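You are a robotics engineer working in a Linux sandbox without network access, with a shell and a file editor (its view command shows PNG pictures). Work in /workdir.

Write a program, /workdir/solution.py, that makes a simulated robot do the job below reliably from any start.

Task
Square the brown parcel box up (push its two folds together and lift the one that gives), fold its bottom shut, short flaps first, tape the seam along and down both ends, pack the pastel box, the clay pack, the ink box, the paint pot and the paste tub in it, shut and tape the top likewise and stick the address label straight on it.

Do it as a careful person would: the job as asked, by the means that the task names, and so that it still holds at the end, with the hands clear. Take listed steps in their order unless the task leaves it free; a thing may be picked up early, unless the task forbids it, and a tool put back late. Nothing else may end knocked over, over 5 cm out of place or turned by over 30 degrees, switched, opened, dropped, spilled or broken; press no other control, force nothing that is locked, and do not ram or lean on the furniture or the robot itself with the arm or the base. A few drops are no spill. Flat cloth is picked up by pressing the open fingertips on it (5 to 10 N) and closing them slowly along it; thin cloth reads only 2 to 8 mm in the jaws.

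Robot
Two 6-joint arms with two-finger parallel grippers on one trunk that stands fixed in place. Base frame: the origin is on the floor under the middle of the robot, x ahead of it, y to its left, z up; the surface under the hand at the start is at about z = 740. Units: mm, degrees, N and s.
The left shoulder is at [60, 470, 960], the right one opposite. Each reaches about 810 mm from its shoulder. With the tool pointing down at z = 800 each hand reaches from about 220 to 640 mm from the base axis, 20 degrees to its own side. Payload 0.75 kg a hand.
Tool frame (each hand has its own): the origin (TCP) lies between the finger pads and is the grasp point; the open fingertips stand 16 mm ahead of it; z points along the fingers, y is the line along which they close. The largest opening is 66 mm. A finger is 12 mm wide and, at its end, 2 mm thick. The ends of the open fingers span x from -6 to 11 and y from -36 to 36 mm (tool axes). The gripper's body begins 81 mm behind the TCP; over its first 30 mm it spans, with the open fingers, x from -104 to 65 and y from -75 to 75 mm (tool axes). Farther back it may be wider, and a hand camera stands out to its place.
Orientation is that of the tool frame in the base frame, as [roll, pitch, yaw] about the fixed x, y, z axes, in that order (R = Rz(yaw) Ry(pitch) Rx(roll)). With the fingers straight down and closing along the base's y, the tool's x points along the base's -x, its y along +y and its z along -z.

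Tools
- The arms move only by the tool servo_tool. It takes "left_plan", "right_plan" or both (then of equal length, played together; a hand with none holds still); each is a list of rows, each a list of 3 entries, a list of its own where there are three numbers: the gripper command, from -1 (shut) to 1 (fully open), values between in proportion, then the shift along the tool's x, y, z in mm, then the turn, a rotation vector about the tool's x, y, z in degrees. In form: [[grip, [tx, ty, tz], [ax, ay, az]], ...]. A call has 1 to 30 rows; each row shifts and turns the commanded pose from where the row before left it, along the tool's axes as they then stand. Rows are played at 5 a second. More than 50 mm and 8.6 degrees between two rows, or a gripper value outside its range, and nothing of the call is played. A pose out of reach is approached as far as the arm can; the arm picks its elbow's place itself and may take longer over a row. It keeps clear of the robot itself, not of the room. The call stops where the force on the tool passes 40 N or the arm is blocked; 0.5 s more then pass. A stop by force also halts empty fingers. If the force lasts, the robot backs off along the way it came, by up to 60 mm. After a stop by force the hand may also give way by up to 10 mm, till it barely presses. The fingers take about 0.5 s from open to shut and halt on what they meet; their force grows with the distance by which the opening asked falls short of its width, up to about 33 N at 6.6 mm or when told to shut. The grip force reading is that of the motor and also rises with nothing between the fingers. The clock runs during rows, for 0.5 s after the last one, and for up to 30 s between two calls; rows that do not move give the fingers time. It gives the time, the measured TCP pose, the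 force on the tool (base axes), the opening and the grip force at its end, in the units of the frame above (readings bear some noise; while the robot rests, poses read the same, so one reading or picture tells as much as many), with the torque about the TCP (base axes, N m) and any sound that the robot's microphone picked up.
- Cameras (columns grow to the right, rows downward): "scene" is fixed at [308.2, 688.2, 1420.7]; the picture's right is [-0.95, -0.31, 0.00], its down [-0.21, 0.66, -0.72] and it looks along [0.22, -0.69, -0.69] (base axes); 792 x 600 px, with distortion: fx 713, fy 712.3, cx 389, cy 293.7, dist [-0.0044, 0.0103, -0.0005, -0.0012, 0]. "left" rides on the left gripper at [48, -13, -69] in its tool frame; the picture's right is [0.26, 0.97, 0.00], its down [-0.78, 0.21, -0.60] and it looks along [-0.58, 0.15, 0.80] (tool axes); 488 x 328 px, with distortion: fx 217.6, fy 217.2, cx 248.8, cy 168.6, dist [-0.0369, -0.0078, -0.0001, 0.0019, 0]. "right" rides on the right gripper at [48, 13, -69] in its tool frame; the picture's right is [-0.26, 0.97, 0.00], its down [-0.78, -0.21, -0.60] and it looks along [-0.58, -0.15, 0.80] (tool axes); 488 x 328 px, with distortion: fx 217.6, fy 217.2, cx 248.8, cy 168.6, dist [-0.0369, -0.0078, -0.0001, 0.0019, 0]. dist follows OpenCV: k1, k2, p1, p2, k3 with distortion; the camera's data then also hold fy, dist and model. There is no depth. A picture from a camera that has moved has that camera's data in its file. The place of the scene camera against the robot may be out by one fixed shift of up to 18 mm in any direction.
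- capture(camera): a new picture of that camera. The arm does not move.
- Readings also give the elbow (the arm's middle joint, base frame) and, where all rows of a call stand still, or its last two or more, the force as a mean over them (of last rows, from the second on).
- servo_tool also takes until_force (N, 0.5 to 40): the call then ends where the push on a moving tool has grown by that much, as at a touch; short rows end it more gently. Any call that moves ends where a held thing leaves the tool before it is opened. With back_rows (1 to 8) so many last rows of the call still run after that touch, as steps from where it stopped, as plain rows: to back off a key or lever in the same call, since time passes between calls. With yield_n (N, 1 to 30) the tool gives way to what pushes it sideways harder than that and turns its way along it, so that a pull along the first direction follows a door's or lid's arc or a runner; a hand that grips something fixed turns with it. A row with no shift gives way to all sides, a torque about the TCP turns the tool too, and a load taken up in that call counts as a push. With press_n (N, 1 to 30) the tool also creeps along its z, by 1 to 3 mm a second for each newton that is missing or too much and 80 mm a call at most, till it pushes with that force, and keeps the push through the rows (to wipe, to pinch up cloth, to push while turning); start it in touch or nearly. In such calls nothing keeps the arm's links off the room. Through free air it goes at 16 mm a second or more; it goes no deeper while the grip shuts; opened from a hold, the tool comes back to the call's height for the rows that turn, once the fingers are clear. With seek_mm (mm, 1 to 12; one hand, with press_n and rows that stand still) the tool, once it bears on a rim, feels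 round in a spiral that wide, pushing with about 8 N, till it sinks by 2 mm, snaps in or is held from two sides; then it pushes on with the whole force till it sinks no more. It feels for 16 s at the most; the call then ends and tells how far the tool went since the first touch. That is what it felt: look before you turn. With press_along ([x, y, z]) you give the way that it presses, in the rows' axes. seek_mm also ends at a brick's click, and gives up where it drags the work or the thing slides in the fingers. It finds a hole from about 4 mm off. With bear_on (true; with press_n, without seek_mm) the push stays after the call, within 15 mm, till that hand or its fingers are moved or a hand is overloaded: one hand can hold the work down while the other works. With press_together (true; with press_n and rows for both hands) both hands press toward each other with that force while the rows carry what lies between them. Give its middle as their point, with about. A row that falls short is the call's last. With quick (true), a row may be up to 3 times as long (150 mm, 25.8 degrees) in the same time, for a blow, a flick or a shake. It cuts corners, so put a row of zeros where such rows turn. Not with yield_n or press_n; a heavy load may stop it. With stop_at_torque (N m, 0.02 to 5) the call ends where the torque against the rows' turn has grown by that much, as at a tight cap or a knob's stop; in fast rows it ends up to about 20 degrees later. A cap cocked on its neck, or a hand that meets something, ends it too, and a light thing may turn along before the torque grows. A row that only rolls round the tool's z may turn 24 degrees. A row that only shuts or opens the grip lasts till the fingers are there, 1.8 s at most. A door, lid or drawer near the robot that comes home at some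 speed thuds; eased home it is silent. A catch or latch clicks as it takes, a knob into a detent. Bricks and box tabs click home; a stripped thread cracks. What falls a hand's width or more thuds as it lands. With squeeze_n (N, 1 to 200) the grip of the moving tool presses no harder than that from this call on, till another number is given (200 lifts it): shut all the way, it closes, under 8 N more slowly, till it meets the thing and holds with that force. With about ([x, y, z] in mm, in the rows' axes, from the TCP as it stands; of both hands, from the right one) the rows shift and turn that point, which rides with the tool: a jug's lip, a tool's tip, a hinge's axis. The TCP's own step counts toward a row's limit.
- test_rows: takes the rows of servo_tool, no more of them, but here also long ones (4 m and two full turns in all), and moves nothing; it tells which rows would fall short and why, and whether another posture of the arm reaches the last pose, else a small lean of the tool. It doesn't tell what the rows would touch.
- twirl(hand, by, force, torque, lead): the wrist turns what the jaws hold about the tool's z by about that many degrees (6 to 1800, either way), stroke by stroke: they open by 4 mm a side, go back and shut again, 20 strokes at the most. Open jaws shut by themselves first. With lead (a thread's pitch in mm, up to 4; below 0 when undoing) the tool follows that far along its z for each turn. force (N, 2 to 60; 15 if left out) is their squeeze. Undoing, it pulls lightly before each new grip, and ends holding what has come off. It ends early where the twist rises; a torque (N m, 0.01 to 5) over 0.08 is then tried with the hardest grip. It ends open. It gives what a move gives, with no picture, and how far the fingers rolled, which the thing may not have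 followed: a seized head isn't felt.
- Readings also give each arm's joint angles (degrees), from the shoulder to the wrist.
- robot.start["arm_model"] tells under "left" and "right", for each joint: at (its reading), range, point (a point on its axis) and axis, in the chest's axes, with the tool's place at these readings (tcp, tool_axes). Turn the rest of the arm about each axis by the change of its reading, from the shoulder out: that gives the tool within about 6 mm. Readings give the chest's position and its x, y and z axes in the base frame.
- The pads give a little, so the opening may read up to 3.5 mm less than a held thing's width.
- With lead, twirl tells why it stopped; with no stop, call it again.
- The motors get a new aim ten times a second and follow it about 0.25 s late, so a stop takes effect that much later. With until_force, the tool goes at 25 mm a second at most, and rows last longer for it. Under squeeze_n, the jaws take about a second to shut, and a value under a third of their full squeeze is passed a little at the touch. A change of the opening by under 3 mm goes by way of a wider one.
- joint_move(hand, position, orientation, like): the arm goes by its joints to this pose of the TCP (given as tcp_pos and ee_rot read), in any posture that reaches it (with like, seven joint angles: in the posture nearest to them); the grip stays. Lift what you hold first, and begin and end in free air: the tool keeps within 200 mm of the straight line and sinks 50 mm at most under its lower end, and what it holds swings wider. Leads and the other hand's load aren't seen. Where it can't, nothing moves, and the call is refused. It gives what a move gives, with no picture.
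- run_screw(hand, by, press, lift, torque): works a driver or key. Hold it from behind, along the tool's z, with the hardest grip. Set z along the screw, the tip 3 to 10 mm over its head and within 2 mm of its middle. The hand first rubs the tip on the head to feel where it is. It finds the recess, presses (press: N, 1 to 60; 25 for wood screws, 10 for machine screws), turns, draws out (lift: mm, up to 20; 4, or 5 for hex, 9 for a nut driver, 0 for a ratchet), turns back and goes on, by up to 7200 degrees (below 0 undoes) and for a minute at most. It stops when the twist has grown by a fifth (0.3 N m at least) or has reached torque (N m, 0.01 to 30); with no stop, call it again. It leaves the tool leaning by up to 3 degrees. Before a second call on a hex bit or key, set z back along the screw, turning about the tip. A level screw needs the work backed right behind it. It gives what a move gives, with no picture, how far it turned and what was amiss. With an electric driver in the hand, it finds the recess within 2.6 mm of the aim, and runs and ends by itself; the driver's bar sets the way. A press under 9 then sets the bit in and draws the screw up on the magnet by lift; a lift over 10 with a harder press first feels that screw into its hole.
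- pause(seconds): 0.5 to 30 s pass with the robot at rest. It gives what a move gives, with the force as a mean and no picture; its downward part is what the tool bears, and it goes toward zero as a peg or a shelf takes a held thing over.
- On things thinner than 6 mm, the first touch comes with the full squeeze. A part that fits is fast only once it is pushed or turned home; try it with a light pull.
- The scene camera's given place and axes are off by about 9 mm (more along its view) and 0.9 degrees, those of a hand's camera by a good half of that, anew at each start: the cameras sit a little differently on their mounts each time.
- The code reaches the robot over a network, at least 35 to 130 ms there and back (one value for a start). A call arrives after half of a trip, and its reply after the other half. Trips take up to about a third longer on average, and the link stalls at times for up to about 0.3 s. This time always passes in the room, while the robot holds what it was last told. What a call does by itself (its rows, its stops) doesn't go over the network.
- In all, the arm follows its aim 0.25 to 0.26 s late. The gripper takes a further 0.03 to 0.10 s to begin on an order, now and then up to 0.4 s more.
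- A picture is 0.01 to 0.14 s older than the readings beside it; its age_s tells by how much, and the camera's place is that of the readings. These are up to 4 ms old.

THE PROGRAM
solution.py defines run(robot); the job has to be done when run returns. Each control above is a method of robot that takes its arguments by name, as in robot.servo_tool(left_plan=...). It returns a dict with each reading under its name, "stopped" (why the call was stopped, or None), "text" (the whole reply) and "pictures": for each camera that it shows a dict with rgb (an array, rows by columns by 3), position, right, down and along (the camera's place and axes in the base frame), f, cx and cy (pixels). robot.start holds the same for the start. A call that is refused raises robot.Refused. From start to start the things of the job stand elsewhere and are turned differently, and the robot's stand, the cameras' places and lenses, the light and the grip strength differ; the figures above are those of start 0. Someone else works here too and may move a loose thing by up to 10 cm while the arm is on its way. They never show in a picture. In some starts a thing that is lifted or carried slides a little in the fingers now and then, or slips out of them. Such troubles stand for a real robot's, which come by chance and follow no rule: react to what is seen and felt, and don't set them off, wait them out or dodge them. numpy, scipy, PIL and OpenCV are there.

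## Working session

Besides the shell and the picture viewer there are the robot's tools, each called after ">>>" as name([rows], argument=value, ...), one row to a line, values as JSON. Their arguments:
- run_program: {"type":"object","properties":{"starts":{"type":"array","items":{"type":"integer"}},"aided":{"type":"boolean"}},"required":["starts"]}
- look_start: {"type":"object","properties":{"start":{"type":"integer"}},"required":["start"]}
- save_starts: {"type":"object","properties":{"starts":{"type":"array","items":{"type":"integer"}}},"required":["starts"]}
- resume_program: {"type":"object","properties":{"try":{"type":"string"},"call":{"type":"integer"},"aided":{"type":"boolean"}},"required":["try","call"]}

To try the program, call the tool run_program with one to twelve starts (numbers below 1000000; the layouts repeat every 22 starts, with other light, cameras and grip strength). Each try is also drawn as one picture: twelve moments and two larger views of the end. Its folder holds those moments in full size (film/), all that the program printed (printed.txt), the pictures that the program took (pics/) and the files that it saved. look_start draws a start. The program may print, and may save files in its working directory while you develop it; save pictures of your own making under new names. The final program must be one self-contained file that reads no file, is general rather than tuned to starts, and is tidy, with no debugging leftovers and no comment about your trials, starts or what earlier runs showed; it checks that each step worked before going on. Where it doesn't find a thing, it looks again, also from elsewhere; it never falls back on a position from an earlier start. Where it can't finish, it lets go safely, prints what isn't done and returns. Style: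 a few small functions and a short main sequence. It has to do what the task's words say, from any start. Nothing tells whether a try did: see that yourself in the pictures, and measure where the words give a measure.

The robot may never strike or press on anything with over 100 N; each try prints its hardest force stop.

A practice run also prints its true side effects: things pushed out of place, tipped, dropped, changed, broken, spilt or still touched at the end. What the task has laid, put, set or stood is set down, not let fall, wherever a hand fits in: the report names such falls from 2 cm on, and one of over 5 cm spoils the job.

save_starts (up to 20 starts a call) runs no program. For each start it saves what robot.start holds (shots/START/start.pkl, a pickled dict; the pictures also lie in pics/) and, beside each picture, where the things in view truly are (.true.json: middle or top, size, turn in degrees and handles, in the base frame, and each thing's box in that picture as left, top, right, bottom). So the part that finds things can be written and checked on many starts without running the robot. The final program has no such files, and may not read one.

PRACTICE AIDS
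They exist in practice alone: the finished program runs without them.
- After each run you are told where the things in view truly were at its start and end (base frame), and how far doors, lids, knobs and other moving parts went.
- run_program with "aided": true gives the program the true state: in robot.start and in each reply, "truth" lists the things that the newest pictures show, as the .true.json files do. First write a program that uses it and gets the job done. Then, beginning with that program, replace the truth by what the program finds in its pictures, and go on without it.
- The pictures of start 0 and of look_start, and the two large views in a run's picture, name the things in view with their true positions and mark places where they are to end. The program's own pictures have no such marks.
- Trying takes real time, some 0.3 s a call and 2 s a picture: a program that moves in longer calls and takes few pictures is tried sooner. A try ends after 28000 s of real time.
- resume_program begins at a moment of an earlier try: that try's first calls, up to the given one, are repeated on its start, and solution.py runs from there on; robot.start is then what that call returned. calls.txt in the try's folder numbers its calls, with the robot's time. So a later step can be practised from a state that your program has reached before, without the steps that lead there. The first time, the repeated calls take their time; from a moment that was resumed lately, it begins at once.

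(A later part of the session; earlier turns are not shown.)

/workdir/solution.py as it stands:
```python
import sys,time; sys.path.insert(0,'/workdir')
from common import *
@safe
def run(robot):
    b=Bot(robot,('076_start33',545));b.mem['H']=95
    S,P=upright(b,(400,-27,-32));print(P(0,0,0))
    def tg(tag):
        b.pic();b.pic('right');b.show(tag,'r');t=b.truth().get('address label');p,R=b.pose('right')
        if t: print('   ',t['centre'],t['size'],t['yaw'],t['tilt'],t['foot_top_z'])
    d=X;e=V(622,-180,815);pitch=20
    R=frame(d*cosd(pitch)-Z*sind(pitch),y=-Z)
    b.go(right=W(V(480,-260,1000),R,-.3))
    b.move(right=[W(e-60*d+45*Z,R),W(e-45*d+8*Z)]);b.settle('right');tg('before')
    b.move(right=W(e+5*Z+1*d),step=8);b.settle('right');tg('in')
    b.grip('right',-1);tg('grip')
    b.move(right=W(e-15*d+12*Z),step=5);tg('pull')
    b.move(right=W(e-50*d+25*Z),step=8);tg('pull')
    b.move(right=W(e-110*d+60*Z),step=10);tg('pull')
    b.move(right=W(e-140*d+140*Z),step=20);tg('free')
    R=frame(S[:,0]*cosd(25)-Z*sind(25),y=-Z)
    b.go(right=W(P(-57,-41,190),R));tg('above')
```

View /workdir/v/a.png

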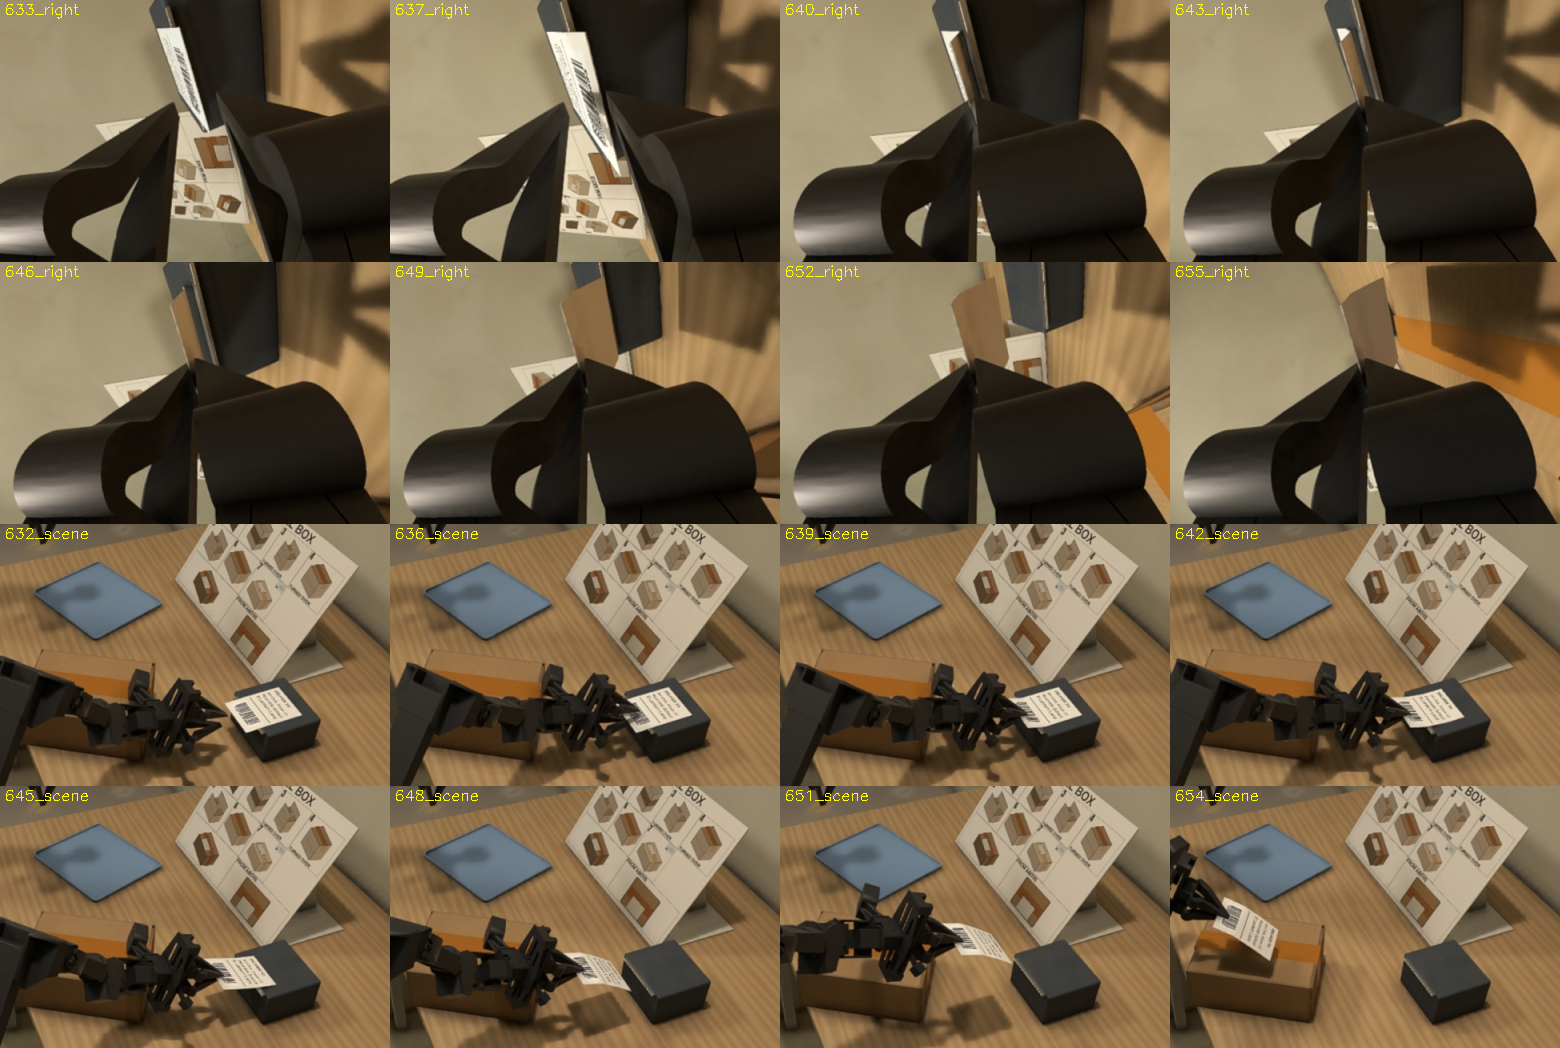

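```bash
cd /workdir; ls; wc -l lib0.py lib1.py common.py solution.py; cat lib0.py
```

```text
__pycache__
cam.py
common.py
d.sh
dry.py
fitf.py
fitk.py
kin.py
last.sh
lay.py
layouts.pkl
lg.sh
lib0.py
lib1.py
ls.sh
mont.py
pics
runs
shots
solution.py
srch.py
start0
t.py
t2.py
t3.py
t4.py
t5.py
t6.py
t7.py
t8.py
t9.py
tab.py
v
  114 lib0.py
  187 lib1.py
  287 common.py
   21 solution.py
  609 total
import numpy as np, cv2, math, pickle, os
from scipy.spatial.transform import Rotation as Rot
np.set_printoptions(precision=1,suppress=True,linewidth=160)
def rv(v): return Rot.from_rotvec(np.radians(v)).as_matrix()
def Rz(a): return rv([0,0,a])
def Ry(a): return rv([0,a,0])
def Rx(a): return rv([a,0,0])
def logd(R): return np.degrees(Rot.from_matrix(R).as_rotvec())
def V(*a): return np.array(a,float)
def unit(v): v=np.asarray(v,float); return v/np.linalg.norm(v)
DOWN=np.diag([-1.,1,-1])
def frame(z,y=None,x=None):
    z=unit(z)
    if y is not None:
        y=unit(np.asarray(y,float)-z*np.dot(y,z)); x=np.cross(y,z)
    else:
        x=unit(np.asarray(x,float)-z*np.dot(x,z)); y=np.cross(z,x)
    return np.array([x,y,z]).T
def pose(r,h): return np.array(r[h+'_tcp_pos'],float),Rot.from_euler('xyz',r[h+'_ee_rot'],degrees=True).as_matrix()
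SH={'left':V(60,470,960),'right':V(60,-470,960)}
LO=V(-175,-104,2,-175,-105,-175);HI=V(175,70,178,175,126,175)
def chain(h,q):
    s=-1 if h=='left' else 1
    R1=Rz(s*q[0]);R2=R1@Ry(q[1]);el=SH[h]+R2@V(59.55,0,300)
    R3=R2@Ry(q[2]);w=el+R3@V(0,0,300);R4=R3@Rz(s*q[3]);R5=R4@Ry(q[4]);R6=R5@Rz(s*q[5])
    return el,w,w+R6@V(0,0,199.8),R6
def fk(h,q): return chain(h,q)[2:]
def ik(h,p,R,flip=False):
    s=-1 if h=='left' else 1
    w=np.asarray(p,float)-R[:,2]*199.8-SH[h]
    a=math.degrees(math.atan2(w[1],w[0]));r=math.hypot(w[0],w[1]);d=np.linalg.norm(w)
    L1=math.hypot(59.55,300);b=math.degrees(math.atan2(59.55,300))
    c=(d*d-L1*L1-9e4)/(600*L1)
    if c>1: return None
    e=math.degrees(math.acos(c))
    q2=math.degrees(math.atan2(r,w[2])-math.atan2(300*math.sin(math.radians(e)),L1+300*c))-b
    q3=e+b
    M=(Rz(a)@Ry(q2+q3)).T@R
    q4=math.degrees(math.atan2(M[1,2],M[0,2]));q5=math.degrees(math.acos(np.clip(M[2,2],-1,1)));q6=math.degrees(math.atan2(M[2,1],-M[2,0]))
    if flip: q4,q5,q6=(q4+360)%360-180,-q5,(q6+360)%360-180
    return V(s*a,q2,q3,s*q4,q5,s*q6)
def reach(h,p,R): return np.linalg.norm(np.asarray(p,float)-R[:,2]*199.8-SH[h])
def joints(r,h): return np.delete(np.array(r[h+'_joint angles']),2)
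class Bot:
    def __init__(s,robot,state=None):
        s.robot=robot;s.r=robot.start;s.n=0
        s.cmd={h:pose(s.r,h) for h in SH};s.g={h:1. for h in SH}
        if state: s.cmd,s.g,s.n=pickle.load(open(f'/workdir/runs/{state[0]}/state.pkl','rb'))[state[1]]
        s.states={};s.hist=[]
    def done(s,r):
        s.n+=1
        if 'clock' in r: s.r=r
        s.last=r
        s.states[s.n]=(dict(s.cmd),dict(s.g),s.n);pickle.dump(s.states,open('state.pkl','wb'))
        s.hist.append((s.n,dict(s.cmd),{k:v for k,v in r.items() if k!='pictures'}));pickle.dump(s.hist,open('hist.pkl','wb'))
        return r
    def pose(s,h): return pose(s.r,h)
    def move(s,left=None,right=None,step=45,turn=8,**kw):
        ways={h:(w if isinstance(w,list) else [w]) for h,w in(('left',left),('right',right)) if w is not None}
        N=max(len(w) for w in ways.values());P={h:[] for h in ways};cur={h:(*s.cmd[h],s.g[h]) for h in ways}
        for i in range(N):
            tg={};n=1
            for h,w in ways.items():
                t=w[min(i,len(w)-1)];p,R,g=cur[h]
                q=p if t[0] is None else np.array(t[0],float);S=R if len(t)<2 or t[1] is None else t[1];g=t[2] if len(t)>2 else g
                tg[h]=(q,S,g);n=max(n,math.ceil(max(np.linalg.norm(q-p)/step,np.linalg.norm(logd(R.T@S))/turn)-1e-6))
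            for h in ways:
                p,R,_=cur[h];q,S,g=tg[h];a=logd(R.T@S)
                for k in range(1,n+1): P[h].append((p+(q-p)*k/n,R@rv(a*k/n),g))
                cur[h]=tg[h]
        M=len(next(iter(P.values())))
        for i in range(0,M,30):
            plans={};c0=dict(s.cmd)
            for h in ways:
                p,R=s.cmd[h];rows=[]
                for q,S,g in P[h][i:i+30]:
                    if reach(h,q,S)>604: print('OUT OF REACH',h,q,reach(h,q,S))
                    rows.append([float(g),(R.T@(q-p)).tolist(),logd(R.T@S).tolist()]);p,R=q,S
                plans[h+'_plan']=rows;s.cmd[h]=(p,R);s.g[h]=g
            r=s.robot.servo_tool(**plans,**kw)
            if r['stopped']:
                print('  stopped:',r['stopped'] if 'as much as was asked' not in r['stopped'] else 'touch')
                import re
                m=re.search(r'row (\d+)',r['stopped'])
                for h in ways:
                    if "row's line" in r['stopped']:
                        k=i+int(m.group(1))-1;a=P[h][k-1] if k>i else c0[h];e=P[h][k];d=e[0]-a[0]
                        f=np.clip((pose(r,h)[0]-a[0])@d/max(d@d,1e-9),-9,1) if d@d>1e-6 else 0
                        s.cmd[h]=(a[0]+f*d,a[1]@rv(logd(a[1].T@e[1])*max(f,0)))
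                    else: s.cmd[h]=pose(r,h)
            s.done(r)
            if r['stopped']: break
        return r
    def grip(s,h,g,**kw): return s.move(**{h:(None,None,g)},**kw)
    def pic(s,c='scene'): return s.done(s.robot.capture(camera=c))['pictures'][c]
    def pause(s,t): return s.done(s.robot.pause(seconds=t))
    def jm(s,h,p,R,like=None):
        kw={} if like is None else {'like':np.insert(like,2,0).tolist()}
        r=s.robot.joint_move(hand=h,position=list(map(float,p)),orientation=Rot.from_matrix(R).as_euler('xyz',degrees=True).tolist(),**kw)
        s.cmd[h]=(np.array(p,float),R);return s.done(r)
    def truth(s): return {t['name'].replace('brown parcel ',''):t for t in s.last.get('truth',s.r.get('truth',[]))} if hasattr(s,'last') else {t['name'].replace('brown parcel ',''):t for t in s.r.get('truth',[])}
    def show(s,tag,hands='lr'):
        o=f'#{s.n} {tag} t{s.r["clock"]:.0f}'
        for h in SH:
            if h[0] in hands:
                p,R=s.pose(h);o+=f' {h[0]}:{p.round().astype(int)} e{(p-s.cmd[h][0]).round().astype(int)} F{np.round(s.r[h+"_contact_force"]).astype(int)} w{s.r[h+"_width"]:.0f}'
        T=s.truth()
        if 'box' in T: b=T['box'];o+=f' | box{[int(x) for x in b["centre"]]} y{b["yaw"]:.0f} t{b["tilt"]}'
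        for k,t in sorted(T.items()):
            if k.startswith('box ') and 'now' in t: o+=' '+''.join(w[0] for w in k.split()[1:3])+f'{t["now"]:.0f}'
        print(o)
import builtins
_log=open('log.txt','w',buffering=1) if os.path.basename(os.getcwd())!='workdir' else None
def print(*a): builtins.print(*a,file=_log)
```

```bash
cd /workdir; cat lib1.py
```

```text
import warnings;warnings.simplefilter('ignore')
import numpy as np, cv2, math, pickle, os, re, builtins, copy
from scipy.spatial.transform import Rotation as Rot
np.set_printoptions(precision=1,suppress=True,linewidth=200)
from lib0 import rv,Rz,Ry,Rx,logd,V,unit,DOWN,frame,pose,SH,LO,HI,chain,fk,ik,reach,joints,print
X,Y,Z=np.eye(3)
def cosd(a): return math.cos(math.radians(a))
def sind(a): return math.sin(math.radians(a))
def grav(h,q):
    el,w,p,R=chain(h,q);a=np.cross(Z,unit((w-SH[h])*[1,1,0]));s=-1 if h=='left' else 1
    c=w+R[:,2]*100;f=(el+w)/2;u=(SH[h]+el)/2;G=V(0,0,-9.81e-3)
    t=lambda o,ax,ms:sum(np.cross(x-o,G*m)@ax for x,m in ms)
    return t(SH[h],a,[(c,.9),(f,.9),(u,.8)]),t(w,unit(w-el)*s,[(c,.9)])
def lead(h,q,way):
    g2,g4=grav(h,q)
    sag=V(0,.13*g2+.1,.33,.45*g4,0,0);fr=V(.11,.28+.065*abs(g2),.42,.2,.22,.2)
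    return fr*way-sag
def wrap(a): return (np.asarray(a)+180)%360-180
def jac(h,q):
    p,R=fk(h,q);J=np.zeros((6,6))
    for j in range(6):
        d=q.copy();d[j]+=.01;p2,R2=fk(h,d);J[:3,j]=(p2-p)/1000/np.radians(.01);J[3:,j]=logd(R2@R.T)/.01
    return J
STIFF=V(60,265,227,14,37,10)
def balls(h,q,g):
    el,w,p,R=chain(h,q);o=16.5*(g+1);s=-1 if h=='left' else 1
    B=[(0,k*(o+d),z,r) for k in(-1,1) for d,z,r in((1,10,6),(3,-4,9),(6,-20,14),(9,-42,22))]
    B+=[(0,y,-85,21) for y in(-60,-30,0,30,60)]+[(48,13*s,-69,16),(-10,0,-115,28),(-50,0,-118,22),(-82,0,-115,29),(0,0,-150,32),(0,0,-200,32)]
    B=np.array(B,float);P=np.c_[p+B[:,:3]@R.T,B[:,3]]
    return np.r_[P,[[*(w+(el-w)*t),30] for t in np.arange(.12,1.01,.11)]]
def gap(A,B): return (np.linalg.norm(A[:,None,:3]-B[None,:,:3],axis=2)-A[:,None,3]-B[None,:,3]).min()
def near(q,q0):
    alt=q+V(0,0,0,180,-2*q[4],180)
    c=[q0+wrap(x-q0) for x in(q,alt)]
    return min(c,key=lambda x:np.abs(x-q0).sum())
class Arm:
    def __init__(s,h,r):
        s.h=h;s.aim=pose(r,h);s.sent=pose(r,h);s.g=1.;s.way=np.zeros(6);s.trim=np.zeros(6);s.push=np.zeros(3);s.q=ik(h,*s.aim);s.j=joints(r,h)
    def row(s,p,R,g,push):
        q=ik(s.h,p,R)
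        if q is None or reach(s.h,p,R)>604.5:
            print('OUT OF REACH',s.h,p,reach(s.h,p,R));q=s.q;P,S=p,R
        else:
            dq=wrap(q-s.q);s.way=np.clip(s.way+dq/.15,-1,1);s.trim=s.trim*np.exp(-np.abs(dq).max()/25)
            at=R@getattr(s,'at',0*Z)/1000;m,c=getattr(s,'load',(0,0*Z));w=np.r_[push+m*Z,np.cross(at,push)+np.cross(R@c/1000,m*Z)]
            extra=np.degrees(jac(s.h,q).T@w/STIFF) if np.any(w) else 0
            P,S=fk(s.h,q+lead(s.h,q,s.way)+s.trim+extra)
        p0,R0=s.sent;d=P-p0;w=logd(R0.T@S);k=max(1,np.linalg.norm(d)/49.5,np.linalg.norm(w)/8.5);P=p0+d/k;S=R0@rv(w/k)
        s.sent=(P,S);s.aim=(p,R);s.q=q;s.j=near(q,s.j);s.g=g;s.push=push
        return [float(g),(R0.T@(P-p0)).tolist(),logd(R0.T@S).tolist()]
def W(p=None,R=None,g=None,F=None): return (p,R,g,F)
class Wrap:
    def __init__(s,r): s._r=r;s.real=not isinstance(r,Dry)
    def __getattr__(s,k): return getattr(s._r,k)
class Dry:
    def __init__(s,n): s.start=pickle.load(open(f'/workdir/shots/{n}/start.pkl','rb'))
class Bot:
    def __init__(s,robot,state=None):
        robot=Wrap(robot);s.robot=robot;s.r=s.last=robot.start;s.n=0;s.mem={}
        if state: s.A,s.n,s.mem,s.r=pickle.load(open(f'/workdir/runs/{state[0]}/state.pkl','rb'))[state[1]]
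        else: s.A={h:Arm(h,s.r) for h in SH}
        s.states={};s.hist=[]
        if state:
            old=pickle.load(open(f'/workdir/runs/{state[0]}/state.pkl','rb'));s.states={k:v for k,v in old.items() if k<=state[1]}
    def done(s,r):
        s.n+=1
        if 'clock' in r: s.r={k:v for k,v in r.items() if k!='pictures'}
        s.last=r;s.keep()
        for l in r.get('text','').split('\n'):
            if 'heard' in l: print(f'  #{s.n}',l)
        return r
    def keep(s):
        if not s.robot.real: return
        s.states[s.n]=copy.deepcopy((s.A,s.n,s.mem,s.r));pickle.dump(s.states,open('state.pkl','wb'))
    def pose(s,h): return pose(s.r,h)
    def aim(s,h): return s.A[h].aim
    def move(s,left=None,right=None,step=36,turn=6.5,**kw):
        ways={h:(w if isinstance(w,list) else [w]) for h,w in(('left',left),('right',right)) if w is not None}
        N=max(len(w) for w in ways.values());P={h:[] for h in ways};cur={h:(*s.A[h].aim,s.A[h].g,s.A[h].push) for h in ways}
        for i in range(N):
            tg={};n=1
            for h,w in ways.items():
                t=tuple(w[min(i,len(w)-1)])+(None,)*4
                tg[h]=tuple(c if x is None else (np.array(x,float) if k in(0,3) else x) for k,(c,x) in enumerate(zip(cur[h],t)))
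                n=max(n,math.ceil(max(np.linalg.norm(tg[h][0]-cur[h][0])/step,np.linalg.norm(logd(cur[h][1].T@tg[h][1]))/turn,np.linalg.norm(tg[h][3]-cur[h][3])/3)-1e-6))
            for h in ways:
                p,R,_,F=cur[h];q,S,g,G=tg[h];a=logd(R.T@S)
                for k in range(1,n+1): P[h].append((p+(q-p)*k/n,R@rv(a*k/n),g,F+(G-F)*k/n))
                cur[h]=tg[h]
        M=len(next(iter(P.values())))
        for i in range(0,M,30):
            plans={};trail={}
            for h in ways:
                a=s.A[h];trail[h]=[copy.copy(a)];plans[h+'_plan']=[]
                for t in P[h][i:i+30]: plans[h+'_plan'].append(a.row(*t));trail[h].append(copy.copy(a))
            s.check(trail)
            r=s.robot.servo_tool(**plans,**kw) if s.robot.real else s.fake();st=r['stopped']
            if 'out of reach' in r.get('text',''):
                print('  FELL SHORT:',re.search(r'.*out of reach.*',r['text']).group(0));s.done(r);raise RuntimeError('fell short')
            if st:
                print('  stopped:',st[:110] if 'as much as was asked' not in st else 'touch')
                k=int(re.search(r'row (\d+)',st).group(1)) if re.search(r'row (\d+)',st) else len(trail[h])-1
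                for h in ways:
                    a=s.A[h]=trail[h][k];m=pose(r,h)
                    if "row's line" in st:
                        o=trail[h][k-1].sent;e=a.sent;d=e[0]-o[0]
                        f=np.clip((m[0]-o[0])@d/max(d@d,1e-9),-9,1) if d@d>1e-6 else 0
                        a.sent=(o[0]+f*d,o[1]@rv(logd(o[1].T@e[1])*max(f,0)))
                    else: a.sent=m
                    a.aim=(m[0],a.aim[1]);a.push=np.zeros(3);q=ik(h,*a.aim);a.q=a.q if q is None else q
                if 'passed its limit' in st or 'blocked' in st:
                    for h in SH:
                        if h not in ways: s.A[h].sent=pose(r,h);s.A[h].push=np.zeros(3)
            s.done(r)
            if st: break
        return r
    def go(s,**tg):
        Q={h:(s.A[h].q,ik(h,t[0],t[1])) for h,t in tg.items()}
        for h,(a,e) in Q.items():
            if e is None: print('OUT OF REACH go',h,tg[h][0],reach(h,*tg[h][:2]));raise RuntimeError('reach')
        for h,(a,e) in list(Q.items()):
            a=s.A[h].j;c=[wrap(x) for x in(e,e+V(0,0,0,180,-2*e[4],180))]
            Q[h]=(a,c[int(a[4]<0)])
        n=2
        while True:
            P={h:[fk(h,a+(e-a)*k/n) for k in range(n+1)] for h,(a,e) in Q.items()}
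            w=max(max(np.linalg.norm(u[0]-v[0])/42,np.linalg.norm(logd(u[1].T@v[1]))/7.6) for p in P.values() for u,v in zip(p,p[1:]))
            w=max(w,max(np.abs(e-a).max()/n/12 for a,e in Q.values()))
            if w<=1: break
            n=max(n+1,int(n*w))
        if 'box' in s.mem:
            S,O,hs=s.mem['box']
            for h,(a,e) in Q.items():
                d=[]
                for k in range(n+1):
                    B=balls(h,a+(e-a)*k/n,tg[h][2] if tg[h][2] is not None else s.A[h].g);d.append((np.linalg.norm(np.maximum(np.abs((B[:,:3]-O)@S)-hs,0),axis=1)-B[:,3]).min())
                if min(d)<10: print(f'  WARN #{s.n+1} box',h,np.round(d).astype(int))
        return s.move(**{h:[W(*x,tg[h][2]) for x in P[h][1:]] for h in P},step=43,turn=7.7)
    def fake(s):
        r=dict(s.r);r['stopped']=None;r['text']=''
        for h,a in s.A.items(): r[h+'_tcp_pos']=list(a.aim[0]);r[h+'_ee_rot']=list(Rot.from_matrix(a.aim[1]).as_euler('xyz',degrees=True));r[h+'_joint angles']=list(np.insert(a.j,2,0))
        return r
    def check(s,trail):
        n=len(next(iter(trail.values())));worst={}
        for k in range(n):
            A={h:trail[h][k] if h in trail else s.A[h] for h in SH};B={h:balls(h,A[h].q,A[h].g) for h in SH}
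            c={'arms':gap(*B.values())-15}
            for h in trail:
                j=A[h].j;m=np.minimum(j-LO,HI-j);c[f'{h} J{m.argmin()+1}']=m.min()-3;c[h+' table']=(B[h][8:,2]-B[h][8:,3]).min()-745
                c[h+' sing']=abs(j[4])-8
                if k: c[h+' fast']=22-np.abs(j-trail[h][k-1].j).max()
                P=B[h][B[h][:,0]-B[h][:,3]<175]
                if len(P): c[h+' stand']=(P[:,2]-P[:,3]).min()-845
            for key,v in c.items():
                if v<worst.get(key,(0,))[0]: worst[key]=(v,k)
        if worst: print(f'  WARN #{s.n+1}',{k:(round(float(v[0])),v[1]) for k,v in worst.items()})
    def settle(s,*hands,tol=1.2,n=3):
        for i in range(n):
            W={}
            for h in hands:
                a=s.A[h];m=s.pose(h)
                if np.linalg.norm(m[0]-a.aim[0])<tol: continue
                e=wrap(a.q-ik(h,*m));big=np.abs(e)>.07
                back=big&(e*a.way<0.5*np.abs(e))
                a.trim=a.trim+np.clip(np.where(big,np.where(back,.6*e,e),0),-1.5,1.5);a.way=np.where(big,np.sign(e),a.way);W[h]=[(None,)]*2
            if not W: break
            s.move(**W)
    def grip(s,h,g,**kw): return s.move(**{h:(None,None,g)},**kw)
    def pic(s,c='scene'): return s.done(s.robot.capture(camera=c))['pictures'][c] if s.robot.real else s.done(s.fake()) and None
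    def pause(s,t): return s.done(s.robot.pause(seconds=t) if s.robot.real else s.fake())
    def jm(s,h,p,R,like=None):
        kw={} if like is None else {'like':np.insert(like,2,0).tolist()}
        r=s.robot.joint_move(hand=h,position=list(map(float,p)),orientation=Rot.from_matrix(R).as_euler('xyz',degrees=True).tolist(),**kw) if s.robot.real else None
        a=s.A[h];a.aim=a.sent=(np.array(p,float),R);a.q=ik(h,*a.aim);a.trim=np.zeros(6);a.push=np.zeros(3)
        a.j=joints(r,h) if r else (a.q if like is None else near(a.q,np.array(like,float)));return s.done(r or s.fake())
    def truth(s):
        T=s.mem.setdefault('T',{});new={t['name'].replace('brown parcel ',''):t for t in list(s.r.get('truth',[]))+list(s.last.get('truth',[]))};T.update(new);return new
    def show(s,tag,hands='lr'):
        o=f'#{s.n} {tag} t{s.r["clock"]:.0f}'
        for h in SH:
            if h[0] in hands:
                p,R=s.pose(h);o+=f' {h[0]}:{p.round().astype(int)} e{(p-s.A[h].aim[0]).round().astype(int)} F{np.round(s.r[h+"_contact_force"]).astype(int)} w{s.r[h+"_width"]:.0f}'
        T=s.truth()
        if 'box' in T: b=T['box'];o+=f' | box{[int(x) for x in b["centre"]]} y{b["yaw"]:.0f} t{b["tilt"]}'
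        for k,t in sorted(T.items()):
            if k.startswith('box ') and 'now' in t and k not in('box back wall',): o+=' '+''.join(w[0] for w in k.split()[1:3])+f'{t["now"]:.0f}'
        print(re.sub(r'\[ +','[',re.sub(r'  +',' ',o)).replace(',',''))
```

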